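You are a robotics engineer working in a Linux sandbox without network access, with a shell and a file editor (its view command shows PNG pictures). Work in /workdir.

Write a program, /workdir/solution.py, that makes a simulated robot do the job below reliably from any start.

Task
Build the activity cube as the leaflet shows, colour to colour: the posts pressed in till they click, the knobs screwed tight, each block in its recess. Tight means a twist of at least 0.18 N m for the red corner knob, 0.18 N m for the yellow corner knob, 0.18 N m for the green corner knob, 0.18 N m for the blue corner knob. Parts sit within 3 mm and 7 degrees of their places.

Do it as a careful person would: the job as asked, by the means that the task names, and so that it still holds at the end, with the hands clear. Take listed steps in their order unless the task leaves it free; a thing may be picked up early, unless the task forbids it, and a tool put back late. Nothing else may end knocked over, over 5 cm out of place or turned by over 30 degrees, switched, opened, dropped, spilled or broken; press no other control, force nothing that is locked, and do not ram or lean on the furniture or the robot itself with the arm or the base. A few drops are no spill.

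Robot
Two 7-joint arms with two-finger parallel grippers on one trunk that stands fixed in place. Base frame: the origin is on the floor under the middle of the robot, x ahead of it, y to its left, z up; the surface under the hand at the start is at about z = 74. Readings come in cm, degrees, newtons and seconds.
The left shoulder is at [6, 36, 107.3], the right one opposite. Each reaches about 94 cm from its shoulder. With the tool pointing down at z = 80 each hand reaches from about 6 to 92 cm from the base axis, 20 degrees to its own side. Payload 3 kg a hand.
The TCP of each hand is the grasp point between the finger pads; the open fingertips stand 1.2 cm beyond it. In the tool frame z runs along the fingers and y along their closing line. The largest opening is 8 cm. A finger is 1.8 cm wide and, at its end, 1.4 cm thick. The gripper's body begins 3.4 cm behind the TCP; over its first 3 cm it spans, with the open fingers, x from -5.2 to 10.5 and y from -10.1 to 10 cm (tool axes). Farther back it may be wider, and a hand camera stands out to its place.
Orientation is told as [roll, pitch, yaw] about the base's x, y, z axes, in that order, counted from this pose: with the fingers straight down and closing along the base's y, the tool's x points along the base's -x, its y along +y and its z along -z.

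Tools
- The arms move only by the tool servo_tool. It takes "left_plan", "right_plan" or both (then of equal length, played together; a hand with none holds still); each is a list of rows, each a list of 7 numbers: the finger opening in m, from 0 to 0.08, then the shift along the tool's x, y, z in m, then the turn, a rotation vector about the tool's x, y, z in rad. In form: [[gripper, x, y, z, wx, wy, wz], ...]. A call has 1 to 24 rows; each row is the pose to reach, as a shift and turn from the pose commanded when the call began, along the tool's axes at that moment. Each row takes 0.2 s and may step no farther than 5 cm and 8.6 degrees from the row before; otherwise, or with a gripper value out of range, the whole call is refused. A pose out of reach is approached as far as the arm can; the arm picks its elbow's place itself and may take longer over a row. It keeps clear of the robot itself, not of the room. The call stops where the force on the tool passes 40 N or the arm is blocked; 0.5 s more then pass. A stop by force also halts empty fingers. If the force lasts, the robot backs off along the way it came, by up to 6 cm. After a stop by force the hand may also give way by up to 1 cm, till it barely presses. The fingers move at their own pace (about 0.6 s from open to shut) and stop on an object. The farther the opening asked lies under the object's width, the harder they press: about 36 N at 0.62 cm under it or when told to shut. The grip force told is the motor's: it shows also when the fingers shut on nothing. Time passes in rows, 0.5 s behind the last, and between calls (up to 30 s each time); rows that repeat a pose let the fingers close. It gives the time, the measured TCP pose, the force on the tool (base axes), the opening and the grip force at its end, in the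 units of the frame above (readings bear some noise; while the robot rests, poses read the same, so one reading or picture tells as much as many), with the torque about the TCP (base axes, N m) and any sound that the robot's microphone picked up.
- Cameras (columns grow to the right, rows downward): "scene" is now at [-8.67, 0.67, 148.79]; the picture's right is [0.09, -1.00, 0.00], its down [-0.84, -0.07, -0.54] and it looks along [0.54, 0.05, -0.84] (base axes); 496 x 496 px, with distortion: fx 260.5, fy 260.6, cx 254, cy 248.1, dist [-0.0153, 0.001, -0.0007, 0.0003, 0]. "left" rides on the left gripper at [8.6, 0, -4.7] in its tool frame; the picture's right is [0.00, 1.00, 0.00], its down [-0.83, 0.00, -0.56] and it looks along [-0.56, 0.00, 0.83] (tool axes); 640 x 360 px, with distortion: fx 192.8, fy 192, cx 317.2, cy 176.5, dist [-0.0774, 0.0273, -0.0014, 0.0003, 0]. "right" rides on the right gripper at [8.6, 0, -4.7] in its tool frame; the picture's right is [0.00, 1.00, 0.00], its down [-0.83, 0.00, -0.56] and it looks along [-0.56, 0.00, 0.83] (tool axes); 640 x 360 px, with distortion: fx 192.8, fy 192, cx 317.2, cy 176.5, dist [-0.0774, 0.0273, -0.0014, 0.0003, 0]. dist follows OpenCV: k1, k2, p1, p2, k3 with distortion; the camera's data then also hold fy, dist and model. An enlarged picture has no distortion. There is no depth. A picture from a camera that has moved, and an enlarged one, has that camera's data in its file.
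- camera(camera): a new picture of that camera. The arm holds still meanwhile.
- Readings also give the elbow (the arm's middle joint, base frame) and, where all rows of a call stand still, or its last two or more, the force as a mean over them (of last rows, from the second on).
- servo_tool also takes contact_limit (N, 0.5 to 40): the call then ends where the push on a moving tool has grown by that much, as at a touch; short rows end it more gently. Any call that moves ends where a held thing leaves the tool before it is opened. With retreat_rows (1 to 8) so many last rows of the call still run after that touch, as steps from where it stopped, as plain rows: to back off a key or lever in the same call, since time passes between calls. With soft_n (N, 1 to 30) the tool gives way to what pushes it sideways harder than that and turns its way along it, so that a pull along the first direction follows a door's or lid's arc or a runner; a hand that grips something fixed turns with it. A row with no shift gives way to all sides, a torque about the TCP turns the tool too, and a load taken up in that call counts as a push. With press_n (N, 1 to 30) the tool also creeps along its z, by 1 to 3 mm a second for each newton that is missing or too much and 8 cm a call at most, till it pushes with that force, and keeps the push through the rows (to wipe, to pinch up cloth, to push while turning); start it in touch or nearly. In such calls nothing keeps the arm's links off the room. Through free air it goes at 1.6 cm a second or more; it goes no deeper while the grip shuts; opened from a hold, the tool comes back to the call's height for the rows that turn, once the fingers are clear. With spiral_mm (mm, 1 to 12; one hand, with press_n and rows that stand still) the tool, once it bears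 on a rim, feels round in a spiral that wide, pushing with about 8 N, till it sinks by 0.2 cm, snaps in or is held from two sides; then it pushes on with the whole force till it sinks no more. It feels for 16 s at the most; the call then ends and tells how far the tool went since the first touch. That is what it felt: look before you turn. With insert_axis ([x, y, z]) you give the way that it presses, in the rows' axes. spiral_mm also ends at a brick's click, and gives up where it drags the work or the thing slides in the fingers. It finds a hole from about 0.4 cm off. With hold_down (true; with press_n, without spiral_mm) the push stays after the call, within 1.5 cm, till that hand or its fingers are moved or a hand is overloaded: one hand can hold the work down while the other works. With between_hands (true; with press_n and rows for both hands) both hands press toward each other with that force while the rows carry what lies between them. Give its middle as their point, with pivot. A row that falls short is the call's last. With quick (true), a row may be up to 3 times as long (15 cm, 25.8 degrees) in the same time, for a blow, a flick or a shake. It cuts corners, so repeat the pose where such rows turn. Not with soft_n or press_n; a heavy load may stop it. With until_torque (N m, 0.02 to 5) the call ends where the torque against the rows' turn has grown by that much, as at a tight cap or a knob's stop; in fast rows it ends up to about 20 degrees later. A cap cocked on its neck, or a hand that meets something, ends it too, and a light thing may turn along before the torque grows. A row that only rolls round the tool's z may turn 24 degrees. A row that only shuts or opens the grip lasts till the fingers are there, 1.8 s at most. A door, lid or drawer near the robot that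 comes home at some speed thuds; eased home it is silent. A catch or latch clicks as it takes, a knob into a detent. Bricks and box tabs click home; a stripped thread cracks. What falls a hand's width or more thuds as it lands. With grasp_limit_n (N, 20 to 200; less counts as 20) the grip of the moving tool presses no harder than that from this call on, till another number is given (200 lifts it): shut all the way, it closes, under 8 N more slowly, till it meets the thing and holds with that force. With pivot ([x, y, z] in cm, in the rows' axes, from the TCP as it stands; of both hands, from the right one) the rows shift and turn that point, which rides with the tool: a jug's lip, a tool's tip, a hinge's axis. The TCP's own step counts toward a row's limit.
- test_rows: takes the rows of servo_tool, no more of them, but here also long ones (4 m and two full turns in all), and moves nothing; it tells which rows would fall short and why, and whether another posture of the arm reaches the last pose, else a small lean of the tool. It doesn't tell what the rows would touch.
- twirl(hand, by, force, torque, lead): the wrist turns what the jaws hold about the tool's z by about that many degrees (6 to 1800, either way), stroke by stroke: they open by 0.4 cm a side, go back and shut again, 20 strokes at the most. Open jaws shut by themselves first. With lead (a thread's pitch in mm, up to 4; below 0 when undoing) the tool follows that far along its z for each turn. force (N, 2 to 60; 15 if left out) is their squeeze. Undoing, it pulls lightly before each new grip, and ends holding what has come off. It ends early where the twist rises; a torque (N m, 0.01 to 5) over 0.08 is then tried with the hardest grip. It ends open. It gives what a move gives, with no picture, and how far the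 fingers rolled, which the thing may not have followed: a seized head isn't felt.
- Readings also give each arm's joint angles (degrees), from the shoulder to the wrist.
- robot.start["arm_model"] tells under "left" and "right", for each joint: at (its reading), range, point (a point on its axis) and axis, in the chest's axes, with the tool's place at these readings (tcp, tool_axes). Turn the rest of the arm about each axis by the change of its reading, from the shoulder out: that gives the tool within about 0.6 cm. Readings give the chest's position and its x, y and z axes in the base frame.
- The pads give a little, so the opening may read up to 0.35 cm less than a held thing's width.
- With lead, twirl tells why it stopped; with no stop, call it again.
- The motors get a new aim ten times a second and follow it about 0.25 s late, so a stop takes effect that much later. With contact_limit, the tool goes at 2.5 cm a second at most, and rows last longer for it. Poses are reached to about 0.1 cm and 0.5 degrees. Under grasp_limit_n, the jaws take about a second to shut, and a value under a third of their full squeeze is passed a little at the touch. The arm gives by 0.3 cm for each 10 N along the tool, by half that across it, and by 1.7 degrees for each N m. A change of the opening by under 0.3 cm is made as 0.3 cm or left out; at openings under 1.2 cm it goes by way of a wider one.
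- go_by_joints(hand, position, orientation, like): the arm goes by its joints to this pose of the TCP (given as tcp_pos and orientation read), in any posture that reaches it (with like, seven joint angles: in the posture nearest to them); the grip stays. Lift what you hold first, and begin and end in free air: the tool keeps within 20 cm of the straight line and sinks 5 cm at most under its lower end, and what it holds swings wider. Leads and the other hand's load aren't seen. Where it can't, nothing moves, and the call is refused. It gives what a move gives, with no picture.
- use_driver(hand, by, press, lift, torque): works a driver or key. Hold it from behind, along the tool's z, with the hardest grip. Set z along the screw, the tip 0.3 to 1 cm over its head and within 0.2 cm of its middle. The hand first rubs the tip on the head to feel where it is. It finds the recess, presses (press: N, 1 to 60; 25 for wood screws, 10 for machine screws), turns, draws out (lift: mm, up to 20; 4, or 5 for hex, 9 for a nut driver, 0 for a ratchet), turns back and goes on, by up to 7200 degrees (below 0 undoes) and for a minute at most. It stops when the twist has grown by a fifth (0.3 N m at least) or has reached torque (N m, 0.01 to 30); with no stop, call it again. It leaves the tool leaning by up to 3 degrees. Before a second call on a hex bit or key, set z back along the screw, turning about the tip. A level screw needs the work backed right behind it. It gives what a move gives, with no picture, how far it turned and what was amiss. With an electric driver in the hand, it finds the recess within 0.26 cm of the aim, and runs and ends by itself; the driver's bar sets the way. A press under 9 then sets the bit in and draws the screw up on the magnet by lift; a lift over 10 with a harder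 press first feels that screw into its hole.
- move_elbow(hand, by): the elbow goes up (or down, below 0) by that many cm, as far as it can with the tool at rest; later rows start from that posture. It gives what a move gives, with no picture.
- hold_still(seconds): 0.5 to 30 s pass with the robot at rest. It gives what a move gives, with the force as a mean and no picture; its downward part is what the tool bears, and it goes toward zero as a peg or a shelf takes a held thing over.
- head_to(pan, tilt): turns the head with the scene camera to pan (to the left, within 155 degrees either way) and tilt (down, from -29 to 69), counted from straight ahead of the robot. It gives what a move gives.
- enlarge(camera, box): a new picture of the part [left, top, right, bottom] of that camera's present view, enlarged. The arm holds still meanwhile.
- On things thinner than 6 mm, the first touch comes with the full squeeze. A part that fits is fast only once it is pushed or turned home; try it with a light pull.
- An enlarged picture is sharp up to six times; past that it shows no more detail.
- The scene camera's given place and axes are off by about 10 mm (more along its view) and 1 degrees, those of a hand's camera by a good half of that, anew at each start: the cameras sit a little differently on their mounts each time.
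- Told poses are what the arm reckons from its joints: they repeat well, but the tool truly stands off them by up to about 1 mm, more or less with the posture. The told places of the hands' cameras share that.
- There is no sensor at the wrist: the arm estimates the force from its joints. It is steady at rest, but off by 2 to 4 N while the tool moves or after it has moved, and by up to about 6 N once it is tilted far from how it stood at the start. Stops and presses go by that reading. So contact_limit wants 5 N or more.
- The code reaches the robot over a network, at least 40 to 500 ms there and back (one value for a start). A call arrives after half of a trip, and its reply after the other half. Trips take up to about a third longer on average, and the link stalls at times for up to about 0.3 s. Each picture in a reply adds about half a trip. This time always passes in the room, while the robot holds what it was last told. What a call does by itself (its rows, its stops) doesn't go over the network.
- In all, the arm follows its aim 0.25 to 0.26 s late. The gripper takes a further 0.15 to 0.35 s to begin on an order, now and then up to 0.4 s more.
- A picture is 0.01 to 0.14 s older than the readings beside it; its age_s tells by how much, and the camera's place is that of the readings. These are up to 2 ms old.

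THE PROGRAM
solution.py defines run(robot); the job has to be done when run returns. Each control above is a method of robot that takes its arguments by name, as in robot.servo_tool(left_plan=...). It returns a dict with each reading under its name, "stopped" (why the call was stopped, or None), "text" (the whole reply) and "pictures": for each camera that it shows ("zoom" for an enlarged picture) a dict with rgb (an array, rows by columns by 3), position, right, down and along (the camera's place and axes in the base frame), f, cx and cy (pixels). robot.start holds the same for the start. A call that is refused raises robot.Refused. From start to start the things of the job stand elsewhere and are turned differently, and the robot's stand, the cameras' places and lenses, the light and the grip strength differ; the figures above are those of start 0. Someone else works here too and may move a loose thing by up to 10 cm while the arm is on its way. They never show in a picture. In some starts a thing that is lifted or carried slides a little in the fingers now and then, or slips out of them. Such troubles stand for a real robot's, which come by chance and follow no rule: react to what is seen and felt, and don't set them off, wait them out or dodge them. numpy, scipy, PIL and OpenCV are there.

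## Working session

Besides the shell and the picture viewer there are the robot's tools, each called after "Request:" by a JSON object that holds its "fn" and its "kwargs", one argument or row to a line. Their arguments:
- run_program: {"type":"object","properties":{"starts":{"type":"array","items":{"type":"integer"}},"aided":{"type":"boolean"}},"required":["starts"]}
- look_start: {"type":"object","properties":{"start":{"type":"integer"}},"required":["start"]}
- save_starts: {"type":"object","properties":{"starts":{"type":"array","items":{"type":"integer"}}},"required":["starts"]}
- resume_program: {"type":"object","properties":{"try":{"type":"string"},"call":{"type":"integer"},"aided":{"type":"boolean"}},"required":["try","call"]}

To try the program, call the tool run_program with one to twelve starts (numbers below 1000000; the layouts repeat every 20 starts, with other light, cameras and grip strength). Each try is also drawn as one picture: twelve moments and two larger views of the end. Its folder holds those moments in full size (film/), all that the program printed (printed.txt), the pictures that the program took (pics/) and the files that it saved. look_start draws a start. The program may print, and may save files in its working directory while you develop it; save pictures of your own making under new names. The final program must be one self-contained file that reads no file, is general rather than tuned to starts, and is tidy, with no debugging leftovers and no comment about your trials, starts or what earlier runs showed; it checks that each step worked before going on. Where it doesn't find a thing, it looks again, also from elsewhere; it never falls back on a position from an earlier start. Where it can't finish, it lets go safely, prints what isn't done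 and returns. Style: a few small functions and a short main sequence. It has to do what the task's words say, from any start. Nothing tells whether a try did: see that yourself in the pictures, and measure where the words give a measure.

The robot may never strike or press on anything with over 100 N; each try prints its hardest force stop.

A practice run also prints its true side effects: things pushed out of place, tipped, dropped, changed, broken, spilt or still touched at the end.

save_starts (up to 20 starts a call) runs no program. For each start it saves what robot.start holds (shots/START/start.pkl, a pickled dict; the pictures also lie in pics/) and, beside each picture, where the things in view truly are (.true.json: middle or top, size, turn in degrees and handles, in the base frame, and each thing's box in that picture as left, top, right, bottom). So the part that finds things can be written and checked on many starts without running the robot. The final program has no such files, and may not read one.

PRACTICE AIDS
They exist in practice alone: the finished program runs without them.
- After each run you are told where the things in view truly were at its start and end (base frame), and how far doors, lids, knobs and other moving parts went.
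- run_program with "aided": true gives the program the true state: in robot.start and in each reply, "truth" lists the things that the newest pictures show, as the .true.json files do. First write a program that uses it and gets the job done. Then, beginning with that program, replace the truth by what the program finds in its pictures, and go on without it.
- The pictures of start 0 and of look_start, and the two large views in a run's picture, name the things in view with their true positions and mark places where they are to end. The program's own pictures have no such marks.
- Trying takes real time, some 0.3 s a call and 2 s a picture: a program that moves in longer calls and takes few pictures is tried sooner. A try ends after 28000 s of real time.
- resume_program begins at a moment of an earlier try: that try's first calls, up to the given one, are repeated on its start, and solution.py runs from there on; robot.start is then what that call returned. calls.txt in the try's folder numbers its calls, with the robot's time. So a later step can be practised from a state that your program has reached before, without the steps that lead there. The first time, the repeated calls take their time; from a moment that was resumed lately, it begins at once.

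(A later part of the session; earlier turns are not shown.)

Request:
{"fn": "run_program", "kwargs": {
  "starts": [1,2,3,4,5,6,7,8,9,10,11,12]
}}

```text
start 1: the program ran to its end; ended at 1356 s after 550 calls; force stops 0; side effects: none; picture: runs/056_start1/film.png
truly, at the start (base frame, cm): cube base middle [55.0, 2.1, 75.0], turned -86.0 degrees; orange sun panel middle [56.8, -20.9, 78.6], turned -90.0 degrees; purple star panel middle [44.4, -20.9, 78.6], turned -90.0 degrees; teal raindrop panel middle [63.0, -20.9, 78.6], turned -90.0 degrees; pink heart panel middle [50.6, -20.9, 78.6], turned -90.0 degrees; cube lid middle [57.9, 29.0, 76.4], turned -90.0 degrees; red round block middle [44.0, 26.2, 75.9], turned -90.0 degrees; blue square block middle [44.0, 37.8, 75.9], turned -90.0 degrees; green triangle block middle [43.7, 32.5, 75.9], turned -60.0 degrees; yellow hexagon block middle [43.9, 20.4, 75.9], turned -90.0 degrees; red corner post middle [50.6, -31.4, 80.4], turned -90.0 degrees; red corner knob middle [56.8, -37.2, 75.4], turned -135.0 degrees; yellow corner post middle [63.0, -31.4, 80.4], turned -90.0 degrees; yellow corner knob middle [44.4, -37.2, 75.4], turned -135.0 degrees; green corner post middle [44.4, -31.4, 80.4], turned -90.0 degrees; green corner knob middle [63.0, -37.2, 75.4], turned -135.0 degrees
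truly, at the end (base frame, cm): 
purple panel 1
  #0 [-3.7  9.  77.3] sl 0 0.8
   slide [-7.5  0. ]
  #1 [-4.5  9.1 77.4] sl 0 0.7
   slide [-6.  0.]
  #2 [-4.6  9.2 77.3] sl 0 0.7
   slide [-6.  0.]
  #3 [-7.   9.4 77.3] sl 0 0.7
   slide [-4.5  0. ]
  #4 [-17.3   9.2  75.2] sl 11 0.8
   slide [-4.8 11.5]
  #5 [-18.9  12.2  74.3] sl 0 0.7
   slide [-3.  0.]
  #6 [-20.9  12.2  74.3] sl 0 0.7
   slide [-1.  0.]
  #7 [-21.7  12.2  74.3] sl 0 0.7
   askew 50.0
1354 teal panel Setback: the place is out of reach
END purple panel it cannot be stood up
cpu 305

start 2: the program ran to its end; ended at 747 s after 419 calls; force stops 0; side effects: none; picture: runs/056_start2/film.png
truly, at the start (base frame, cm): cube base middle [55.4, 7.8, 75.0], turned -90.0 degrees; orange sun panel middle [57.5, -14.2, 78.6], turned -90.0 degrees; purple star panel middle [45.1, -14.2, 78.6], turned -90.0 degrees; teal raindrop panel middle [63.7, -14.2, 78.6], turned -90.0 degrees; pink heart panel middle [51.3, -14.2, 78.6], turned -90.0 degrees; cube lid middle [58.0, 34.3, 76.4], turned -90.0 degrees; red round block middle [44.1, 31.4, 75.9], turned -90.0 degrees; blue square block middle [44.1, 43.0, 75.9], turned -90.0 degrees; green triangle block middle [43.8, 37.7, 75.9], turned -60.0 degrees; yellow hexagon block middle [44.1, 25.6, 75.9], turned -90.0 degrees; red corner post middle [51.3, -24.7, 80.4], turned -90.0 degrees; red corner knob middle [57.5, -30.5, 75.4], turned -135.0 degrees; yellow corner post middle [63.7, -24.7, 80.4], turned -90.0 degrees; yellow corner knob middle [45.1, -30.5, 75.4], turned -135.0 degrees; green corner post middle [45.1, -24.7, 80.4], turned -90.0 degrees; green corner knob middle [63.7, -30.5, 75.4], turned -135.0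 degrees
truly, at the end (base frame, cm): cube base middle [55.3, 7.8, 75.0], turned -90.0 degrees; orange sun panel middle [48.5, 7.8, 80.2], turned -90.0 degrees; purple star panel middle [55.4, 1.0, 80.2], turned 180.0 degrees; teal raindrop panel middle [62.1, 7.8, 80.2], turned -90.0 degrees; pink heart panel middle [55.3, 14.6, 80.2], turned -180.0 degrees; cube lid middle [58.0, 34.3, 76.4], turned -90.0 degrees; red round block middle [44.1, 31.4, 75.9], turned -90.0 degrees; blue square block middle [44.1, 43.0, 75.9], turned -90.0 degrees; green triangle block middle [43.8, 37.7, 75.9], turned -60.0 degrees; yellow hexagon block middle [44.1, 25.6, 75.9], turned -90.0 degrees; red corner post middle [48.6, 14.6, 80.9], turned -90.0 degrees; red corner knob middle [56.0, -34.3, 75.4], turned -137.0 degrees; yellow corner post middle [48.5, 1.0, 80.9], turned -90.0 degrees; yellow corner knob middle [43.6, -33.9, 75.4], turned -137.0 degrees; green corner post middle [62.1, 1.0, 80.9], turned -90.0 degrees; green corner knob middle [62.2, -34.6, 75.4], turned -137.0 degrees
orange panel 1
  #0 [ 7.7  9.9 77.3] sl 1 0.8
   slide [-6.4  6.4]
  #1 [ 1.5 17.3 76.3] sl 19 0.8
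   askew 50.0
  installed
cpu 86

start 3: the program ran to its end; ended at 1293 s after 636 calls; force stops 0; side effects: none; picture: runs/056_start3/film.png
truly, at the start (base frame, cm): cube base middle [62.2, 3.8, 75.0], turned -91.0 degrees; orange sun panel middle [64.5, -21.3, 78.6], turned -90.0 degrees; purple star panel middle [52.1, -21.3, 78.6], turned -90.0 degrees; teal raindrop panel middle [70.7, -21.3, 78.6], turned -90.0 degrees; pink heart panel middle [58.3, -21.3, 78.6], turned -90.0 degrees; cube lid middle [64.8, 30.1, 76.4], turned -90.0 degrees; red round block middle [50.8, 27.3, 75.9], turned -90.0 degrees; blue square block middle [50.9, 38.9, 75.9], turned -90.0 degrees; green triangle block middle [50.6, 33.5, 75.9], turned -60.0 degrees; yellow hexagon block middle [50.8, 21.5, 75.9], turned -90.0 degrees; red corner post middle [58.3, -31.8, 80.4], turned -90.0 degrees; red corner knob middle [64.5, -37.6, 75.4], turned -135.0 degrees; yellow corner post middle [70.7, -31.8, 80.4], turned -90.0 degrees; yellow corner knob middle [52.1, -37.6, 75.4], turned -135.0 degrees; green corner post middle [52.1, -31.8, 80.4], turned -90.0 degrees; green corner knob middle [70.7, -37.6, 75.4], turned -135.0 degrees
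truly, at the end (base frame, cm): cube base middle [60.9, 3.9, 75.0], turned -91.0 degrees; orange sun panel middle [54.1, 3.9, 80.2], turned -91.0 degrees; purple star panel middle [60.7, -2.9, 80.2], turned 179.0 degrees; teal raindrop panel middle [67.7, 3.9, 80.2], turned -91.0 degrees; pink heart panel middle [60.9, 10.7, 80.2], turned 179.0 degrees; cube lid middle [64.8, 30.1, 76.4], turned -90.0 degrees; red round block middle [50.8, 27.3, 75.9], turned -90.0 degrees; blue square block middle [50.9, 38.9, 75.9], turned -90.0 degrees; green triangle block middle [50.6, 33.5, 75.9], turned -60.0 degrees; yellow hexagon block middle [50.8, 21.5, 75.9], turned -90.0 degrees; red corner post middle [54.2, 10.8, 80.9], turned -91.0 degrees; red corner knob middle [63.2, -40.4, 75.4], turned -138.0 degrees; yellow corner post middle [54.0, -2.8, 80.9], turned -91.0 degrees; yellow corner knob middle [50.8, -39.7, 75.4], turned -138.0 degrees; green corner post middle [67.6, -3.0, 80.9], turned -91.0 degrees; green corner knob middle [69.4, -40.7, 75.4], turned -138.0 degrees
purple panel -1
  #0 [-17.   10.   75.1] sl 11 0.8
   slide [-5.5  0. ]
  #1 [-20.5  10.1  74.3] sl 0 0.7
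   slide [-2.  0.]
  #2 [-22.6  10.1  74.3] sl 0 0.7
   askew 50.0
  installed
orange panel 1
  #3 [ 9.2  8.9 77.3] sl 0 0.8
   slide [-6.4  6.4]
  #4 [ 3.2 18.6 76. ] sl 17 0.8
   askew 50.0
  installed
cpu 217

start 4: the program ran to its end; ended at 1344 s after 577 calls; force stops 0; side effects: wj star panel on the floor; picture: runs/056_start4/film.png
truly, at the start (base frame, cm): cube base middle [59.0, -2.8, 75.0], turned -90.0 degrees; orange sun panel middle [60.2, -24.5, 78.6], turned -90.0 degrees; purple star panel middle [47.8, -24.6, 78.6], turned -90.0 degrees; teal raindrop panel middle [66.4, -24.5, 78.6], turned -90.0 degrees; pink heart panel middle [54.0, -24.6, 78.6], turned -90.0 degrees; cube lid middle [61.5, 26.3, 76.4], turned -94.0 degrees; red round block middle [47.4, 24.3, 75.9], turned -94.0 degrees; blue square block middle [48.2, 35.9, 75.9], turned -94.0 degrees; green triangle block middle [47.6, 30.6, 75.9], turned -64.0 degrees; yellow hexagon block middle [47.0, 18.5, 75.9], turned -94.0 degrees; red corner post middle [54.1, -35.1, 80.4], turned -90.0 degrees; red corner knob middle [60.3, -40.8, 75.4], turned -135.0 degrees; yellow corner post middle [66.5, -35.0, 80.4], turned -90.0 degrees; yellow corner knob middle [47.9, -40.9, 75.4], turned -135.0 degrees; green corner post middle [47.9, -35.1, 80.4], turned -90.0 degrees; green corner knob middle [66.5, -40.8, 75.4], turned -135.0 degrees
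truly, at the end (base frame, cm): cube base middle [59.0, -2.8, 75.0], turned -90.0 degrees; orange sun panel middle [60.3, -24.5, 78.6], turned -90.0 degrees; purple star panel middle [20.5, -9.3, 0.3], turned 156.0 degrees; teal raindrop panel middle [65.9, -2.7, 80.2], turned -90.0 degrees; pink heart panel middle [58.9, 4.0, 80.2], turned -180.0 degrees; cube lid middle [61.5, 26.3, 76.4], turned -94.0 degrees; red round block middle [47.4, 24.3, 75.9], turned -94.0 degrees; blue square block middle [48.2, 35.9, 75.9], turned -94.0 degrees; green triangle block middle [47.6, 30.6, 75.9], turned -64.0 degrees; yellow hexagon block middle [47.0, 18.5, 75.9], turned -94.0 degrees; red corner post middle [52.2, 4.0, 80.9], turned -90.0 degrees; red corner knob middle [60.3, -40.8, 75.4], turned -135.0 degrees; yellow corner post middle [52.2, -9.6, 80.9], turned -90.0 degrees; yellow corner knob middle [47.9, -40.9, 75.4], turned -135.0 degrees; green corner post middle [65.8, -9.6, 80.9], turned -90.0 degrees; green corner knob middle [66.5, -40.8, 75.4], turned -135.0 degrees
purple panel -1
  #0 [-15.5  11.6  75.4] sl 14 0.8
   slide [-6.5  0. ]
  #1 [-16.5  11.5  75.2] sl 12 0.7
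   slide [-5.5  0. ]
  #2 [-17.   11.5  75.1] sl 11 0.7
   slide [-5.  0.]
  #3 [-18.4  11.5  74.3] sl 0 0.6
   slide [-3.5  0. ]
  #4 [-21.3  11.5  74.3] sl 0 0.7
   slide [-0.5  0. ]
  #5 [-21.5  11.6  74.3] sl 0 0.7
   slide [-0.5  0. ]
  #6 [-21.7  11.6  74.3] sl 0 0.7
   slide [-0.5 -0.2]
  #7 [-22.   11.5  74.3] sl 0 0.7
   askew 52.0
1342 teal panel Setback: the place is out of reach
END purple panel it cannot be stood up
cpu 333

start 5: the program ran to its end; ended at 982 s after 474 calls; force stops 0; side effects: none; picture: runs/056_start5/film.png
truly, at the start (base frame, cm): cube base middle [59.0, 11.3, 75.0], turned -90.0 degrees; orange sun panel middle [60.8, -10.5, 78.6], turned -90.0 degrees; purple star panel middle [48.4, -10.4, 78.6], turned -90.0 degrees; teal raindrop panel middle [67.0, -10.5, 78.6], turned -90.0 degrees; pink heart panel middle [54.6, -10.5, 78.6], turned -90.0 degrees; cube lid middle [61.5, 37.8, 76.4], turned -90.0 degrees; red round block middle [47.6, 34.9, 75.9], turned -90.0 degrees; blue square block middle [47.6, 46.5, 75.9], turned -90.0 degrees; green triangle block middle [47.3, 41.2, 75.9], turned -60.0 degrees; yellow hexagon block middle [47.6, 29.1, 75.9], turned -90.0 degrees; red corner post middle [54.5, -21.0, 80.4], turned -90.0 degrees; red corner knob middle [60.7, -26.8, 75.4], turned -135.0 degrees; yellow corner post middle [66.9, -21.0, 80.4], turned -90.0 degrees; yellow corner knob middle [48.3, -26.7, 75.4], turned -135.0 degrees; green corner post middle [48.3, -20.9, 80.4], turned -90.0 degrees; green corner knob middle [66.9, -26.8, 75.4], turned -135.0 degrees
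truly, at the end (base frame, cm): cube base middle [54.5, 11.3, 75.0], turned -90.0 degrees; orange sun panel middle [47.7, 11.3, 80.2], turned -90.0 degrees; purple star panel middle [54.4, 4.6, 80.2], turned 180.0 degrees; teal raindrop panel middle [61.3, 11.3, 80.2], turned -90.0 degrees; pink heart panel middle [54.4, 18.2, 80.2], turned 180.0 degrees; cube lid middle [61.5, 37.8, 76.4], turned -90.0 degrees; red round block middle [47.6, 34.9, 75.9], turned -90.0 degrees; blue square block middle [47.6, 46.5, 75.9], turned -90.0 degrees; green triangle block middle [47.3, 41.2, 75.9], turned -60.0 degrees; yellow hexagon block middle [47.6, 29.1, 75.9], turned -90.0 degrees; red corner post middle [47.7, 18.2, 80.9], turned -90.0 degrees; red corner knob middle [61.9, -27.7, 75.4], turned -142.0 degrees; yellow corner post middle [47.6, 4.6, 80.9], turned -90.0 degrees; yellow corner knob middle [49.6, -26.3, 75.4], turned -142.0 degrees; green corner post middle [61.2, 4.5, 80.9], turned -90.0 degrees; green corner knob middle [68.0, -28.4, 75.4], turned -142.0 degrees
purple panel 1
  #0 [-4.8 10.  76.9] sl 34 0.8
   askew 43.0
  installed
orange panel -1
  #1 [ 2.4 10.2 76.9] sl 34 0.8
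   askew 40.0
  installed
cpu 74

start 6: the program ran to its end; ended at 1645 s after 893 calls; force stops 0; side effects: wj sun panel on the floor; picture: runs/056_start6/film.png
truly, at the start (base frame, cm): cube base middle [59.5, 0.6, 75.0], turned -84.0 degrees; orange sun panel middle [61.0, -24.8, 78.6], turned -90.0 degrees; purple star panel middle [48.6, -24.8, 78.6], turned -90.0 degrees; teal raindrop panel middle [67.2, -24.8, 78.6], turned -90.0 degrees; pink heart panel middle [54.8, -24.8, 78.6], turned -90.0 degrees; cube lid middle [61.5, 27.5, 76.4], turned -89.0 degrees; red round block middle [47.6, 24.3, 75.9], turned -89.0 degrees; blue square block middle [47.4, 35.9, 75.9], turned -89.0 degrees; green triangle block middle [47.2, 30.5, 75.9], turned -59.0 degrees; yellow hexagon block middle [47.7, 18.5, 75.9], turned -89.0 degrees; red corner post middle [54.8, -35.3, 80.4], turned -90.0 degrees; red corner knob middle [61.0, -41.1, 75.4], turned -135.0 degrees; yellow corner post middle [67.2, -35.3, 80.4], turned -90.0 degrees; yellow corner knob middle [48.6, -41.1, 75.4], turned -135.0 degrees; green corner post middle [48.6, -35.3, 80.4], turned -90.0 degrees; green corner knob middle [67.2, -41.1, 75.4], turned -135.0 degrees
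truly, at the end (base frame, cm): cube base middle [59.4, 0.5, 75.0], turned -85.0 degrees; orange sun panel middle [46.1, -82.5, 0.3], turned 18.0 degrees; purple star panel middle [59.9, -6.2, 80.2], turned -174.0 degrees; teal raindrop panel middle [66.1, 1.1, 80.2], turned 95.0 degrees; pink heart panel middle [58.7, 7.3, 80.2], turned -175.0 degrees; cube lid middle [61.5, 27.5, 76.4], turned -89.0 degrees; red round block middle [47.6, 24.3, 75.9], turned -89.0 degrees; blue square block middle [47.4, 35.9, 75.9], turned -89.0 degrees; green triangle block middle [47.2, 30.5, 75.9], turned -59.0 degrees; yellow hexagon block middle [47.7, 18.5, 75.9], turned -89.0 degrees; red corner post middle [51.9, 6.7, 80.9], turned -84.0 degrees; red corner knob middle [60.6, -40.7, 75.4], turned -134.0 degrees; yellow corner post middle [53.2, -6.9, 80.9], turned -85.0 degrees; yellow corner knob middle [48.2, -41.0, 75.4], turned -134.0 degrees; green corner post middle [66.8, -5.6, 80.9], turned -85.0 degrees; green corner knob middle [66.8, -40.6, 75.4], turned -134.0 degrees
teal panel 1
  #0 [14.1 10.  77.1] sl 15 0.7
   cleared
  #1 [14.1 10.1 77.1] sl 14 0.7
   askew 52.0
  #2 [ -2.4 -18.7  80. ] sl 90 0.9
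   askew 0.0
  installed
purple panel -1
  #3 [-15.8  10.   75.4] sl 15 0.8
   slide [-7.  0.]
  #4 [-20.1   9.9  74.3] sl 0 0.7
   slide [-2.5  0. ]
  #5 [-22.6   9.9  74.3] sl 0 0.7
   askew 50.0
1093 teal panel Setback: the arm was stopped on its way: stopped in row 9 (right hand): the arm was blocked (arm near the robot's body); the commanded pose is now the measured one
  #6 [-21.9  10.2  74.3] sl 0 0.6
   slide [-0.9 -0.4]
  #7 [-22.8   9.8  74.3] sl 0 0.7
   slide [-0. -5.]
  #8 [-22.9   5.5  74.3] sl 0 0.7
   askew 50.0
  installed
1620 orange panel Setback: it is not to be seen
1620 orange panel Setback: it is not to be seen
1620 orange panel Setback: it is not to be seen
1620 orange panel Setback: it is not to be seen
1620 orange panel Setback: it is not to be seen
END orange panel it is not to be seen
cpu 333

start 7: the program ran to its end; ended at 694 s after 377 calls; force stops 0; side effects: none; picture: runs/056_start7/film.png
truly, at the start (base frame, cm): cube base middle [60.6, 3.3, 75.0], turned -66.0 degrees; orange sun panel middle [64.6, -21.3, 78.6], turned -90.0 degrees; purple star panel middle [52.2, -21.3, 78.6], turned -90.0 degrees; teal raindrop panel middle [70.8, -21.3, 78.6], turned -90.0 degrees; pink heart panel middle [58.4, -21.3, 78.6], turned -90.0 degrees; cube lid middle [64.9, 30.7, 76.4], turned -92.0 degrees; red round block middle [50.9, 28.1, 75.9], turned -92.0 degrees; blue square block middle [51.2, 39.7, 75.9], turned -92.0 degrees; green triangle block middle [50.8, 34.4, 75.9], turned -62.0 degrees; yellow hexagon block middle [50.7, 22.3, 75.9], turned -92.0 degrees; red corner post middle [58.4, -31.8, 80.4], turned -90.0 degrees; red corner knob middle [64.6, -37.6, 75.4], turned -135.0 degrees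; yellow corner post middle [70.8, -31.8, 80.4], turned -90.0 degrees; yellow corner knob middle [52.2, -37.6, 75.4], turned -135.0 degrees; green corner post middle [52.2, -31.8, 80.4], turned -90.0 degrees; green corner knob middle [70.8, -37.6, 75.4], turned -135.0 degrees
truly, at the end (base frame, cm): cube base middle [60.8, 3.3, 75.0], turned -65.0 degrees; orange sun panel middle [54.7, 0.5, 80.2], turned -65.0 degrees; purple star panel middle [63.7, -2.8, 80.2], turned -155.0 degrees; teal raindrop panel middle [67.0, 6.1, 80.2], turned -65.0 degrees; pink heart panel middle [58.0, 9.4, 80.2], turned -155.0 degrees; cube lid middle [64.9, 30.7, 76.4], turned -92.0 degrees; red round block middle [50.9, 28.1, 75.9], turned -92.0 degrees; blue square block middle [51.2, 39.7, 75.9], turned -92.0 degrees; green triangle block middle [50.8, 34.4, 75.9], turned -62.0 degrees; yellow hexagon block middle [50.7, 22.3, 75.9], turned -92.0 degrees; red corner post middle [51.8, 6.6, 80.9], turned -65.0 degrees; red corner knob middle [65.0, -36.9, 75.4], turned -145.0 degrees; yellow corner post middle [57.5, -5.7, 80.9], turned -65.0 degrees; yellow corner knob middle [52.7, -34.8, 75.4], turned -145.0 degrees; green corner post middle [69.8, 0.0, 80.9], turned -65.0 degrees; green corner knob middle [71.0, -38.0, 75.4], turned -145.0 degrees
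orange panel 1
  #0 [ 7.9  9.4 76.9] sl 34 0.8
   askew 34.0
  installed
cpu 44

start 8: the program ran to its end; ended at 1088 s after 552 calls; force stops 0; side effects: none; picture: runs/056_start8/film.png
truly, at the start (base frame, cm): cube base middle [62.4, 8.0, 75.0], turned -95.0 degrees; orange sun panel middle [64.6, -14.2, 78.6], turned -90.0 degrees; purple star panel middle [52.2, -14.2, 78.6], turned -90.0 degrees; teal raindrop panel middle [70.8, -14.2, 78.6], turned -90.0 degrees; pink heart panel middle [58.4, -14.2, 78.6], turned -90.0 degrees; cube lid middle [64.6, 34.8, 76.4], turned -93.0 degrees; red round block middle [50.5, 32.5, 75.9], turned -93.0 degrees; blue square block middle [51.1, 44.1, 75.9], turned -93.0 degrees; green triangle block middle [50.6, 38.8, 75.9], turned -63.0 degrees; yellow hexagon block middle [50.3, 26.7, 75.9], turned -93.0 degrees; red corner post middle [58.4, -24.7, 80.4], turned -90.0 degrees; red corner knob middle [64.6, -30.5, 75.4], turned -135.0 degrees; yellow corner post middle [70.8, -24.7, 80.4], turned -90.0 degrees; yellow corner knob middle [52.2, -30.5, 75.4], turned -135.0 degrees; green corner post middle [52.2, -24.7, 80.4], turned -90.0 degrees; green corner knob middle [70.8, -30.5, 75.4], turned -135.0 degrees
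truly, at the end (base frame, cm): cube base middle [57.5, 8.4, 75.0], turned -96.0 degrees; orange sun panel middle [50.6, 9.0, 80.2], turned 84.0 degrees; purple star panel middle [56.7, 1.6, 80.2], turned -6.0 degrees; teal raindrop panel middle [64.2, 7.7, 80.2], turned -96.0 degrees; pink heart panel middle [58.0, 15.2, 80.2], turned 174.0 degrees; cube lid middle [64.6, 34.8, 76.4], turned -93.0 degrees; red round block middle [50.5, 32.5, 75.9], turned -93.0 degrees; blue square block middle [51.1, 44.1, 75.9], turned -93.0 degrees; green triangle block middle [50.6, 38.8, 75.9], turned -63.0 degrees; yellow hexagon block middle [50.3, 26.7, 75.9], turned -93.0 degrees; red corner post middle [51.4, 15.8, 80.9], turned -96.0 degrees; red corner knob middle [64.8, -30.3, 75.4], turned -135.0 degrees; yellow corner post middle [50.0, 2.3, 80.9], turned -96.0 degrees; yellow corner knob middle [52.4, -30.3, 75.4], turned -135.0 degrees; green corner post middle [63.6, 0.9, 80.9], turned -96.0 degrees; green corner knob middle [71.0, -30.2, 75.4], turned -135.0 degrees
purple panel -1
  #0 [-16.    9.8  75.3] sl 11 0.8
   slide [-6.5  0. ]
  #1 [-20.6   9.8  74.3] sl 0 0.7
   slide [-2.  0.]
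  #2 [-22.5   9.9  74.3] sl 0 0.7
   askew 50.0
  installed
orange panel 1
  #3 [ 5.4 10.1 77.8] sl 51 0.6
   askew 10.0
  installed
cpu 175

start 9: the program ran to its end; ended at 590 s after 321 calls; force stops 0; side effects: none; picture: runs/056_start9/film.png
truly, at the start (base frame, cm): cube base middle [65.7, 5.2, 75.0], turned -90.0 degrees; orange sun panel middle [68.1, -17.8, 78.6], turned -90.0 degrees; purple star panel middle [55.7, -17.8, 78.6], turned -90.0 degrees; teal raindrop panel middle [74.3, -17.8, 78.6], turned -90.0 degrees; pink heart panel middle [61.9, -17.8, 78.6], turned -90.0 degrees; cube lid middle [68.3, 31.1, 76.4], turned -89.0 degrees; red round block middle [54.4, 28.1, 75.9], turned -89.0 degrees; blue square block middle [54.3, 39.7, 75.9], turned -89.0 degrees; green triangle block middle [54.1, 34.3, 75.9], turned -59.0 degrees; yellow hexagon block middle [54.5, 22.3, 75.9], turned -89.0 degrees; red corner post middle [61.9, -28.3, 80.4], turned -90.0 degrees; red corner knob middle [68.1, -34.1, 75.4], turned -135.0 degrees; yellow corner post middle [74.3, -28.3, 80.4], turned -90.0 degrees; yellow corner knob middle [55.7, -34.1, 75.4], turned -135.0 degrees; green corner post middle [55.7, -28.3, 80.4], turned -90.0 degrees; green corner knob middle [74.3, -34.1, 75.4], turned -135.0 degrees
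truly, at the end (base frame, cm): cube base middle [59.7, 5.3, 75.0], turned -91.0 degrees; orange sun panel middle [45.5, -17.5, 78.2], turned -90.0 degrees; purple star panel middle [55.4, -17.9, 78.6], turned -90.0 degrees; teal raindrop panel middle [79.4, -20.3, 75.9], turned -82.0 degrees; pink heart panel middle [59.8, 12.1, 80.2], turned 180.0 degrees; cube lid middle [68.3, 31.1, 76.4], turned -89.0 degrees; red round block middle [54.4, 28.1, 75.9], turned -89.0 degrees; blue square block middle [54.3, 39.7, 75.9], turned -89.0 degrees; green triangle block middle [54.1, 34.3, 75.9], turned -59.0 degrees; yellow hexagon block middle [54.5, 22.3, 75.9], turned -89.0 degrees; red corner post middle [53.0, 12.2, 80.9], turned -91.0 degrees; red corner knob middle [67.9, -34.2, 75.4], turned -135.0 degrees; yellow corner post middle [52.9, -1.4, 80.9], turned -91.0 degrees; yellow corner knob middle [55.5, -34.2, 75.4], turned -135.0 degrees; green corner post middle [66.5, -1.6, 80.9], turned -91.0 degrees; green corner knob middle [74.1, -34.2, 75.4], turned -135.0 degrees
teal panel 1
  #0 [13.9  9.9 77. ] sl 12 0.7
   cleared
  #1 [13.8  9.9 76.9] sl 10 0.7
   askew 52.0
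539 pink panel Setback: the fingers did not close on it
  #2 [14.3  7.9 75.9] sl 15 0.9
END teal panel the hand finds no way to it
cpu 77

start 10: the program ran to its end; ended at 756 s after 399 calls; force stops 0; side effects: none; picture: runs/056_start10/film.png
truly, at the start (base frame, cm): cube base middle [62.5, 0.7, 75.0], turned -90.0 degrees; orange sun panel middle [64.6, -21.3, 78.6], turned -90.0 degrees; purple star panel middle [52.2, -21.3, 78.6], turned -90.0 degrees; teal raindrop panel middle [70.8, -21.3, 78.6], turned -90.0 degrees; pink heart panel middle [58.4, -21.3, 78.6], turned -90.0 degrees; cube lid middle [65.0, 27.2, 76.4], turned -90.0 degrees; red round block middle [51.1, 24.3, 75.9], turned -90.0 degrees; blue square block middle [51.1, 35.9, 75.9], turned -90.0 degrees; green triangle block middle [50.9, 30.6, 75.9], turned -60.0 degrees; yellow hexagon block middle [51.1, 18.5, 75.9], turned -90.0 degrees; red corner post middle [58.4, -31.8, 80.4], turned -90.0 degrees; red corner knob middle [64.6, -37.6, 75.4], turned -135.0 degrees; yellow corner post middle [70.8, -31.8, 80.4], turned -90.0 degrees; yellow corner knob middle [52.2, -37.6, 75.4], turned -135.0 degrees; green corner post middle [52.2, -31.8, 80.4], turned -90.0 degrees; green corner knob middle [70.8, -37.6, 75.4], turned -135.0 degrees
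truly, at the end (base frame, cm): cube base middle [62.6, 0.7, 75.0], turned -90.0 degrees; orange sun panel middle [55.8, 0.7, 80.2], turned -90.0 degrees; purple star panel middle [62.7, -6.0, 80.2], turned -180.0 degrees; teal raindrop panel middle [69.4, 0.7, 80.2], turned -90.0 degrees; pink heart panel middle [62.7, 7.6, 80.2], turned -180.0 degrees; cube lid middle [65.0, 27.2, 76.4], turned -90.0 degrees; red round block middle [51.1, 24.3, 75.9], turned -90.0 degrees; blue square block middle [51.1, 35.9, 75.9], turned -90.0 degrees; green triangle block middle [50.9, 30.6, 75.9], turned -60.0 degrees; yellow hexagon block middle [51.1, 18.5, 75.9], turned -90.0 degrees; red corner post middle [55.8, 7.5, 80.9], turned -90.0 degrees; red corner knob middle [65.8, -37.7, 75.4], turned -138.0 degrees; yellow corner post middle [55.8, -6.1, 80.9], turned -90.0 degrees; yellow corner knob middle [53.4, -37.2, 75.4], turned -138.0 degrees; green corner post middle [69.4, -6.0, 80.9], turned -90.0 degrees; green corner knob middle [72.0, -38.0, 75.4], turned -138.0 degrees
orange panel 1
  #0 [ 8.   7.8 77.2] sl 22 0.8
   askew 52.0
681 orange panel Setback: it is no longer where it was
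  installed
cpu 45

start 11: the program ran to its end; ended at 1220 s after 578 calls; force stops 0; side effects: none; picture: runs/056_start11/film.png
truly, at the start (base frame, cm): cube base middle [66.1, 5.0, 75.0], turned -91.0 degrees; orange sun panel middle [68.1, -17.8, 78.6], turned -90.0 degrees; purple star panel middle [55.7, -17.8, 78.6], turned -90.0 degrees; teal raindrop panel middle [74.3, -17.7, 78.6], turned -90.0 degrees; pink heart panel middle [61.9, -17.8, 78.6], turned -90.0 degrees; cube lid middle [68.6, 30.8, 76.4], turned -90.0 degrees; red round block middle [54.7, 27.9, 75.9], turned -90.0 degrees; blue square block middle [54.7, 39.5, 75.9], turned -90.0 degrees; green triangle block middle [54.4, 34.1, 75.9], turned -60.0 degrees; yellow hexagon block middle [54.7, 22.1, 75.9], turned -90.0 degrees; red corner post middle [61.9, -28.3, 80.4], turned -90.0 degrees; red corner knob middle [68.1, -34.1, 75.4], turned -135.0 degrees; yellow corner post middle [74.3, -28.2, 80.4], turned -90.0 degrees; yellow corner knob middle [55.7, -34.1, 75.4], turned -135.0 degrees; green corner post middle [55.7, -28.3, 80.4], turned -90.0 degrees; green corner knob middle [74.3, -34.0, 75.4], turned -135.0 degrees
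truly, at the end (base frame, cm): cube base middle [59.9, 5.1, 75.0], turned -91.0 degrees; orange sun panel middle [53.1, 5.1, 80.2], turned -91.0 degrees; purple star panel middle [59.8, -1.8, 80.2], turned -1.0 degrees; teal raindrop panel middle [66.7, 5.0, 80.2], turned 89.0 degrees; pink heart panel middle [60.0, 11.8, 80.2], turned 179.0 degrees; cube lid middle [68.6, 30.8, 76.4], turned -90.0 degrees; red round block middle [54.7, 27.9, 75.9], turned -90.0 degrees; blue square block middle [54.7, 39.5, 75.9], turned -90.0 degrees; green triangle block middle [54.4, 34.1, 75.9], turned -60.0 degrees; yellow hexagon block middle [54.7, 22.1, 75.9], turned -90.0 degrees; red corner post middle [53.2, 11.9, 80.9], turned -91.0 degrees; red corner knob middle [67.5, -34.0, 75.4], turned -134.0 degrees; yellow corner post middle [53.0, -1.7, 80.9], turned -91.0 degrees; yellow corner knob middle [55.1, -34.1, 75.4], turned -134.0 degrees; green corner post middle [66.6, -1.8, 80.9], turned -91.0 degrees; green corner knob middle [73.7, -34.0, 75.4], turned -134.0 degrees
teal panel 1
  #0 [13.9 10.2 76.9] sl 11 0.7
   cleared
  #1 [13.8 10.2 76.9] sl 11 0.7
   askew 52.0
  #2 [ -2.9 -19.5  80. ] sl 90 0.9
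   askew 0.0
  installed
purple panel 1
  #3 [-1.7 10.7 76.9] sl 34 0.8
   askew 30.0
  #4 [ -2.7 -19.6  80. ] sl 90 0.9
   askew 0.0
  installed
cpu 164

start 12: the program ran to its end; ended at 910 s after 491 calls; force stops 0; side effects: none; picture: runs/056_start12/film.png
truly, at the start (base frame, cm): cube base middle [51.9, -2.8, 75.0], turned -90.0 degrees; orange sun panel middle [53.9, -24.8, 78.6], turned -90.0 degrees; purple star panel middle [41.5, -24.8, 78.6], turned -90.0 degrees; teal raindrop panel middle [60.1, -24.8, 78.6], turned -90.0 degrees; pink heart panel middle [47.7, -24.8, 78.6], turned -90.0 degrees; cube lid middle [54.4, 23.7, 76.4], turned -90.0 degrees; red round block middle [40.5, 20.8, 75.9], turned -90.0 degrees; blue square block middle [40.5, 32.4, 75.9], turned -90.0 degrees; green triangle block middle [40.3, 27.1, 75.9], turned -60.0 degrees; yellow hexagon block middle [40.5, 15.0, 75.9], turned -90.0 degrees; red corner post middle [47.7, -35.3, 80.4], turned -90.0 degrees; red corner knob middle [53.9, -41.1, 75.4], turned -135.0 degrees; yellow corner post middle [60.1, -35.3, 80.4], turned -90.0 degrees; yellow corner knob middle [41.5, -41.1, 75.4], turned -135.0 degrees; green corner post middle [41.5, -35.3, 80.4], turned -90.0 degrees; green corner knob middle [60.1, -41.1, 75.4], turned -135.0 degrees
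truly, at the end (base frame, cm): cube base middle [51.9, -2.8, 75.0], turned -90.0 degrees; orange sun panel middle [45.2, -2.7, 80.2], turned -90.0 degrees; purple star panel middle [51.9, -9.6, 80.2], turned 180.0 degrees; teal raindrop panel middle [58.7, -2.7, 80.2], turned -90.0 degrees; pink heart panel middle [51.9, 4.0, 80.2], turned 180.0 degrees; cube lid middle [54.4, 23.7, 76.4], turned -90.0 degrees; red round block middle [40.5, 20.8, 75.9], turned -90.0 degrees; blue square block middle [40.5, 32.4, 75.9], turned -90.0 degrees; green triangle block middle [40.3, 27.1, 75.9], turned -60.0 degrees; yellow hexagon block middle [40.5, 15.0, 75.9], turned -90.0 degrees; red corner post middle [45.1, 4.0, 80.9], turned -90.0 degrees; red corner knob middle [53.2, -40.9, 75.4], turned -134.0 degrees; yellow corner post middle [45.1, -9.6, 80.9], turned -90.0 degrees; yellow corner knob middle [40.8, -41.1, 75.4], turned -134.0 degrees; green corner post middle [58.7, -9.6, 80.9], turned -91.0 degrees; green corner knob middle [59.4, -40.8, 75.4], turned -134.0 degrees
orange panel -1
  #0 [-3.7  9.7 77.3] sl 1 0.6
   slide [-7.5  0. ]
  #1 [-6.3  9.8 76.9] sl 34 0.4
   askew 30.0
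  #2 [ -3.1 -19.5  80. ] sl 90 0.8
   askew 0.0
841 orange panel Setback: it slipped out of the fingers
859 orange panel Setback: it slipped out of the fingers
  installed
cpu 129
```

```bash
cd /workdir && cp my/cube_v8c.py solution.py; for s in 1 4 3; do echo == $s; grep -E "=  slide|=  edge|contact_limit': 5\}|press_n': 4" runs/056_start$s/log.txt | cut -c1-130; done
```

```text
== 1
 571 =  edge 30.5 -23.2
 575 =  slide [-7.5  0.   0. ] call 326
 598 . r servo {'contact_limit': 5} [50.14, -22.53, 79.4] [0.0, -0.2, 49.8] F [-0.5, 0.3, 3.0] w 0.0 stopped in row 6 (right hand)
 603 . r servo {'press_n': 4} [42.59, -22.5, 78.28] [0.1, -0.2, 49.8] F [2.0, 0.0, 0.0] w 0.0  
 656 =  slide [-6.  0.  0.] call 348
 678 . r servo {'contact_limit': 5} [49.27, -22.42, 79.35] [-0.4, -0.3, 50.1] F [-2.4, -1.2, 2.3] w 0.0 stopped in row 6 (right ha
 684 . r servo {'press_n': 4} [43.27, -22.48, 78.46] [0.0, 0.1, 50.1] F [0.1, -1.1, 1.1] w 0.0  
 734 =  slide [-6.  0.  0.] call 368
 757 . r servo {'contact_limit': 5} [49.24, -22.32, 79.37] [-0.2, -0.2, 50.2] F [-0.4, 1.1, 2.7] w 0.0 stopped in row 6 (right han
 762 . r servo {'press_n': 4} [43.26, -22.31, 78.85] [0.0, 0.0, 49.7] F [-0.3, -0.7, 4.5] w 0.0  
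 814 =  slide [-4.5  0.   0. ] call 388
 836 . r servo {'contact_limit': 5} [46.82, -22.2, 78.84] [0.1, 0.0, 49.9] F [1.4, -0.4, 0.6] w 0.0 stopped in row 9 (right hand):
 842 . r servo {'press_n': 4} [42.33, -22.17, 78.82] [0.0, 0.0, 49.8] F [1.5, -0.2, 3.1] w 0.0  
 932 =  slide [-4.78 11.55  0.  ] call 437
 975 . r servo {'contact_limit': 5} [36.51, -22.41, 77.03] [-0.1, -0.2, 49.7] F [-0.4, 0.0, 0.4] w 0.0 stopped in row 6 (right han
 981 . r servo {'press_n': 4} [31.82, -10.8, 75.98] [-0.2, -0.1, 49.7] F [-0.9, -0.5, 2.1] w 0.0  
1073 =  slide [-3.  0.  0.] call 470
1097 . r servo {'contact_limit': 5} [34.84, -19.25, 75.85] [0.0, -0.1, 50.1] F [0.2, -0.2, 3.9] w 0.0 stopped in row 9 (right hand
1102 . r servo {'press_n': 4} [31.86, -19.28, 75.86] [0.0, -0.1, 50.1] F [1.5, -1.1, 2.5] w 0.0  
1191 =  slide [-1.  0.  0.] call 501
1214 . r servo {'contact_limit': 5} [32.97, -19.3, 75.85] [0.2, -0.1, 50.1] F [0.0, 0.3, 2.1] w 0.0 stopped in row 9 (right hand):
1220 . r servo {'press_n': 4} [31.89, -19.35, 75.84] [0.2, -0.1, 50.2] F [0.9, 0.4, 0.4] w 0.0  
== 4
 524 =  edge 34.0 -23.3
 527 =  slide [-6.5  0.   0. ] call 310
 550 . r servo {'contact_limit': 5} [41.88, -23.36, 77.27] [-0.2, -0.5, 49.9] F [0.6, -1.2, 3.6] w 0.0 stopped in row 8 (right han
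 555 . r servo {'press_n': 4} [35.22, -23.39, 76.07] [0.2, -0.1, 49.9] F [-0.1, -1.1, 1.3] w 0.0  
 644 =  slide [-5.5  0.   0. ] call 353
 668 . r servo {'contact_limit': 5} [40.79, -23.41, 77.07] [-0.1, 0.1, 49.8] F [-2.2, 0.2, 2.0] w 0.0 stopped in row 6 (right hand
 674 . r servo {'press_n': 4} [35.33, -23.46, 76.12] [-0.1, 0.0, 49.8] F [-0.2, 0.3, 1.3] w 0.0  
 760 =  slide [-5.  0.  0.] call 384
 782 . r servo {'contact_limit': 5} [40.23, -23.59, 76.97] [0.4, 0.0, 49.9] F [-0.4, 0.4, 3.1] w 0.0 stopped in row 7 (right hand)
 788 . r servo {'press_n': 4} [35.26, -23.56, 76.15] [0.5, 0.0, 50.0] F [-0.3, 1.1, 0.9] w 0.0  
 870 =  slide [-3.5  0.   0. ] call 415
 893 . r servo {'contact_limit': 5} [38.84, -23.47, 75.85] [-0.1, 0.2, 50.0] F [-0.9, 0.4, 2.7] w 0.0 stopped in row 9 (right hand
 898 . r servo {'press_n': 4} [35.41, -23.45, 75.84] [-0.1, 0.1, 50.0] F [1.6, -0.3, 4.5] w 0.0  
 981 =  slide [-0.5  0.   0. ] call 448
1003 . r servo {'contact_limit': 5} [35.88, -23.44, 75.87] [0.1, -0.1, 50.2] F [-0.7, 0.6, 3.0] w 0.0 stopped in row 8 (right hand
1009 . r servo {'press_n': 4} [35.35, -23.4, 75.84] [0.1, -0.1, 50.2] F [-1.5, 0.4, 5.9] w 0.0  
1090 =  slide [-0.5  0.   0. ] call 485
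1114 . r servo {'contact_limit': 5} [35.74, -23.37, 75.83] [0.1, -0.4, 50.2] F [-0.3, 0.9, 3.2] w 0.0 stopped in row 9 (right hand
1119 . r servo {'press_n': 4} [35.29, -23.41, 75.84] [0.0, -0.4, 50.2] F [-0.2, 0.9, 5.7] w 0.0  
1201 =  slide [-0.46 -0.19  0.  ] call 535
1227 . r servo {'contact_limit': 5} [35.49, -23.35, 75.82] [-0.2, -0.2, 49.9] F [-0.5, 0.2, 2.4] w 0.0 stopped in row 9 (right han
1232 . r servo {'press_n': 4} [35.12, -23.51, 75.85] [-0.2, -0.2, 49.9] F [-0.1, 0.4, 2.6] w 0.0  
== 3
 553 =  edge 37.4 -24.0
 556 =  slide [-5.5  0.   0. ] call 322
 580 . r servo {'contact_limit': 5} [44.48, -21.88, 76.98] [0.0, -0.2, 50.0] F [-0.3, -1.1, 1.5] w 0.0 stopped in row 7 (right han
 585 . r servo {'press_n': 4} [38.93, -21.81, 75.82] [0.0, -0.2, 50.0] F [0.6, -0.7, 2.3] w 0.0  
 667 =  slide [-2.  0.  0.] call 399
 697 . r servo {'contact_limit': 5} [40.97, -21.72, 75.82] [0.3, 0.3, 50.0] F [-0.1, -0.6, 0.3] w 0.0 stopped in row 10 (right han
 703 . r servo {'press_n': 4} [38.94, -21.79, 75.83] [0.1, 0.1, 50.1] F [0.4, -0.5, 3.5] w 0.0  
1050 =  edge 37.5 -23.9
1053 =  slide [-6.36  6.36  0.  ] call 550
1077 . r servo {'contact_limit': 5} [70.71, -22.88, 78.82] [0.0, 0.1, 49.9] F [0.1, -0.5, 0.5] w 0.0 stopped in row 10 (right hand
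1082 . r servo {'press_n': 4} [64.35, -16.57, 78.8] [-0.1, 0.1, 49.9] F [0.8, -2.1, 3.4] w 0.0  
```

```bash
cd /workdir && for s in 1 4; do echo == $s; grep -A16 -E "=  plan askew" runs/056_start$s/log.txt | cut -c1-250 | tail -18; done; echo == 6;  grep -A22 -E "=  plan askew 50" runs/056_start6/log.txt | cut -c1-250 | grep -v fit
```

```text
== 1
1304 =  plan askew 50.0 hand [ 28.72 -15.38  74.4 ] z [ 0.41 -0.49 -0.77] y [-0.49  0.58 -0.64] op 5.0 hold [0.   3.76 7.39] [-0.   -0.77 -0.64] | put [ 47.45 -49.86  81.39] z [ 0.77 -0.   -0.64] tip 1.0 call 535
1310   r servo  [26.59, -12.96, 102.93] [-40.4, 0.0, 40.0] F [-3.1, 0.0, 2.8] w 4.99  
1318 . r servo {'contact_limit': 15} [26.58, -12.79, 84.24] [-39.9, 0.2, 40.3] F [-0.7, -0.5, -0.8] w 4.99  
1322 . r servo {'contact_limit': 10} [26.65, -12.94, 78.26] [-39.9, 0.2, 40.3] F [-1.9, -1.2, 1.1] w 4.99  
1327 . r servo {'contact_limit': 10} [28.72, -15.35, 74.41] [-39.9, 0.2, 40.3] F [-2.4, 1.3, 1.2] w 4.99  
1329   r servo  [28.76, -15.42, 74.66] [-42.0, 0.0, 40.1] F [-2.3, -2.0, 10.4] w 2.65  
1332   r servo  [28.9, -15.55, 84.16] [-38.1, 0.0, 40.2] F [0.1, 0.7, 0.3] w 0.6  
1333   r servo  [28.9, -15.54, 84.16] [-38.1, 0.0, 40.2] F [0.1, 0.7, 0.2] w 0.6  
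1337   r servo  [28.96, -15.64, 103.03] [-38.0, 0.1, 40.2] F [-2.8, 0.8, 0.0] w 0.6  
1340   r servo  [47.98, -28.07, 102.97] [0.0, -0.3, 49.9] F [-0.3, 1.3, -0.3] w 0.6  
1342   r servo  [46.19, -32.76, 102.96] [0.0, 0.0, 0.3] F [1.3, 0.9, 0.5] w 0.6  
1345   r servo  [48.03, -28.03, 103.02] [0.3, 0.0, 49.5] F [-1.5, 0.5, 0.7] w 0.6  
1350   r servo  [47.58, -49.85, 103.06] [0.2, 50.3, -179.6] F [-2.3, 0.3, 2.5] w 0.6  
1354 . r servo {'contact_limit': 15} [47.42, -49.96, 94.94] [-0.1, 49.8, -179.8] F [-2.2, -1.2, 0.7] w 0.6  
1354 !! Setback: the place is out of reach
1356 ! r servo  [47.43, -49.95, 94.96] [-0.1, 49.8, -179.7] F [-2.2, -1.1, 1.6] w 2.0  ['heard: thud']
== 4
1310 =  plan askew 52.0 hand [ 31.85 -19.7   74.44] z [ 0.57 -0.32 -0.76] y [ 0.45 -0.65  0.61] op 5.4 hold [0.   3.69 7.46] [-0.   -0.64 -0.77] | put [ 51.18 -54.75  81.46] z [ 0.64 -0.   -0.77] tip 1.0 call 568
1317   r servo  [28.98, -18.08, 103.01] [38.9, 13.0, -135.0] F [0.4, 0.0, 3.2] w 5.47  
1326 . r servo {'contact_limit': 15} [29.0, -18.13, 84.2] [38.9, 13.1, -135.2] F [0.9, -0.1, 4.3] w 5.47  
1329 . r servo {'contact_limit': 10} [29.02, -18.03, 78.22] [38.6, 13.4, -135.3] F [-0.3, 0.9, 3.7] w 5.47  
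1333 . r servo {'contact_limit': 10} [31.85, -19.74, 74.51] [39.0, 13.1, -135.3] F [-0.3, -0.1, 3.4] w 5.47  
1335   r servo  [31.94, -19.91, 74.84] [41.8, 11.8, -134.5] F [1.9, -3.3, 16.4] w 2.93  
1338   r servo  [31.94, -19.96, 84.14] [37.1, 14.6, -135.5] F [0.7, -1.4, 5.3] w 0.57  
1340   r servo  [31.93, -19.95, 84.15] [37.1, 14.6, -135.5] F [0.3, -1.2, 5.9] w 0.57  
1342   r servo  [32.0, -20.08, 90.76] [36.3, 14.4, -135.7] F [0.0, -0.4, 0.8] w 0.61  
1342 !! Setback: the place is out of reach
1343 ! r servo  [31.98, -20.07, 90.76] [36.3, 14.4, -135.7] F [-0.1, -0.3, 1.3] w 2.01  ['heard: thud, thud']
== 6
1067 =  plan askew 50.0 hand [ 31.95 -21.68  74.41] z [ 0.42 -0.48 -0.77] y [-0.51  0.58 -0.64] op 5.0 hold [0.   3.76 7.39] [-0.   -0.77 -0.64] | put [ 51.87 -51.55  81.39] z [ 0.77 -0.   -0.64] tip 1.0 call 523
1072   r servo  [29.74, -19.37, 102.94] [-40.1, -0.3, 41.6] F [-1.1, -1.9, -0.5] w 5.07  
1080 . r servo {'contact_limit': 15} [29.78, -19.27, 84.26] [-39.7, 0.3, 41.5] F [0.1, -2.5, 1.8] w 5.07  
1084 . r servo {'contact_limit': 10} [29.85, -19.26, 78.19] [-39.8, 0.3, 41.0] F [0.3, -0.2, 0.9] w 5.07  
1088 . r servo {'contact_limit': 10} [31.98, -21.69, 74.49] [-40.1, -0.1, 41.0] F [-0.5, -0.1, 0.9] w 5.07  
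1090   r servo  [32.01, -21.77, 74.7] [-42.2, 0.0, 40.9] F [1.0, -0.9, 9.1] w 2.57  
1093 ! r servo  [32.08, -21.84, 81.6] [-41.3, 0.0, 41.7] F [1.5, -2.4, 5.9] w 0.94 stopped in row 9 (right hand): the arm was blocked (arm near the robot's body) 
1093 !! Setback: the arm was stopped on its way: stopped in row 9 (right hand): the arm was blocked (arm near the robot's body); the commanded pose is now the measured one
1096   r servo  [32.09, -21.8, 81.66] [-42.6, -0.1, 41.6] F [1.0, -2.6, -1.9] w 2.3  
1098   r servo  [32.44, -22.27, 92.73] [-39.8, -0.1, 41.7] F [-1.2, -2.2, -2.0] w 7.96  
1104   r servo  [50.12, -24.55, 92.92] [-0.2, -0.2, -166.1] F [-1.8, -0.5, 2.5] w 7.96  
1107   r servo  [48.87, -27.86, 93.01] [-0.1, 0.0, 122.0] F [-0.4, 1.4, 1.6] w 7.96  
1110   r servo  [45.21, -27.62, 93.04] [-0.3, 0.2, 50.0] F [-1.0, -0.4, 0.7] w 7.96  
1114   r servo  [44.55, -24.2, 92.98] [0.1, -0.1, -22.0] F [-0.8, -1.4, 0.0] w 7.96  
1117   r servo  [47.39, -22.3, 93.02] [-0.2, 0.2, -93.8] F [-1.8, -1.3, 0.9] w 7.96  
--
1465 =  plan askew 50.0 hand [ 32.06 -25.62  74.41] z [ 0.28 -0.58 -0.77] y [-0.34  0.69 -0.64] op 5.1 hold [0.   3.82 7.3 ] [-0.   -0.87 -0.5 ] | put [ 51.81 -51.55  81.3 ] z [ 0.87 -0.   -0.5 ] tip 1.0 call 767
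1471   r servo  [30.67, -22.79, 103.0] [-39.9, -0.1, 25.5] F [-1.8, -0.7, 0.9] w 5.07  
1480 . r servo {'contact_limit': 15} [30.6, -22.59, 84.22] [-39.7, 0.5, 26.0] F [1.0, -1.2, -0.8] w 5.07  
1483 . r servo {'contact_limit': 10} [30.69, -22.76, 78.23] [-39.5, -0.1, 26.0] F [-0.8, -1.5, -0.4] w 5.07  
1487 . r servo {'contact_limit': 10} [32.05, -25.63, 74.47] [-40.0, 0.1, 26.0] F [-1.6, -1.6, -1.4] w 5.07  
1489   r servo  [32.07, -25.78, 74.68] [-41.8, 0.3, 25.8] F [0.7, -2.1, 8.6] w 2.61  
1492   r servo  [32.16, -25.73, 84.13] [-37.6, 0.3, 25.7] F [1.9, -1.2, -1.4] w 0.59  
1494   r servo  [32.16, -25.72, 84.14] [-37.6, 0.3, 25.7] F [1.4, -1.2, -1.0] w 0.59  
1497   r servo  [32.13, -25.73, 103.13] [-37.8, 0.4, 25.9] F [1.1, 0.7, -2.3] w 0.59  
1499   r servo  [48.08, -28.02, 102.96] [-0.1, -0.2, 49.9] F [-1.1, 0.9, 2.0] w 0.59  
1502   r servo  [50.58, -34.48, 102.99] [-0.1, 0.1, 0.3] F [0.9, -0.4, 0.6] w 0.59  
1505   r servo  [48.03, -28.06, 103.01] [0.0, -0.1, 49.6] F [-1.2, 0.8, -1.4] w 0.59  
1511   r servo  [51.91, -52.95, 102.99] [-0.3, 59.7, 179.9] F [2.6, -2.7, -1.3] w 0.59  
1520 . r servo {'contact_limit': 15} [51.93, -53.09, 85.29] [0.6, 60.3, -179.5] F [0.7, -3.1, -2.2] w 0.59  
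1524 . r servo {'contact_limit': 7} [51.85, -53.11, 81.6] [0.7, 60.7, -179.4] F [4.2, -3.5, 1.0] w 0.59 stopped in row 18 (right hand): TOUCH 
1526   r servo  [51.87, -53.11, 81.63] [0.7, 60.1, -179.3] F [3.9, -3.7, 1.3] w 1.29  
1528   r servo  [51.87, -53.11, 81.63] [0.7, 60.1, -179.3] F [4.1, -3.5, 1.2] w 2.18  
1530   r servo  [51.81, -53.19, 102.9] [0.5, 60.1, -179.7] F [1.1, -0.6, -1.9] w 2.18  
1534   r servo  [47.95, -28.03, 103.08] [-0.2, 0.1, 50.0] F [0.5, -1.7, 2.2] w 2.18  
1539   r servo  [55.7, -60.03, 91.85] [-0.2, -0.1, 180.0] F [-1.8, 1.6, 2.0] w 2.18  
1541 . r servo {'contact_limit': 15} [55.65, -59.95, 89.51] [-0.3, -0.1, -179.9] F [-0.2, 1.5, 1.2] w 2.18  
```

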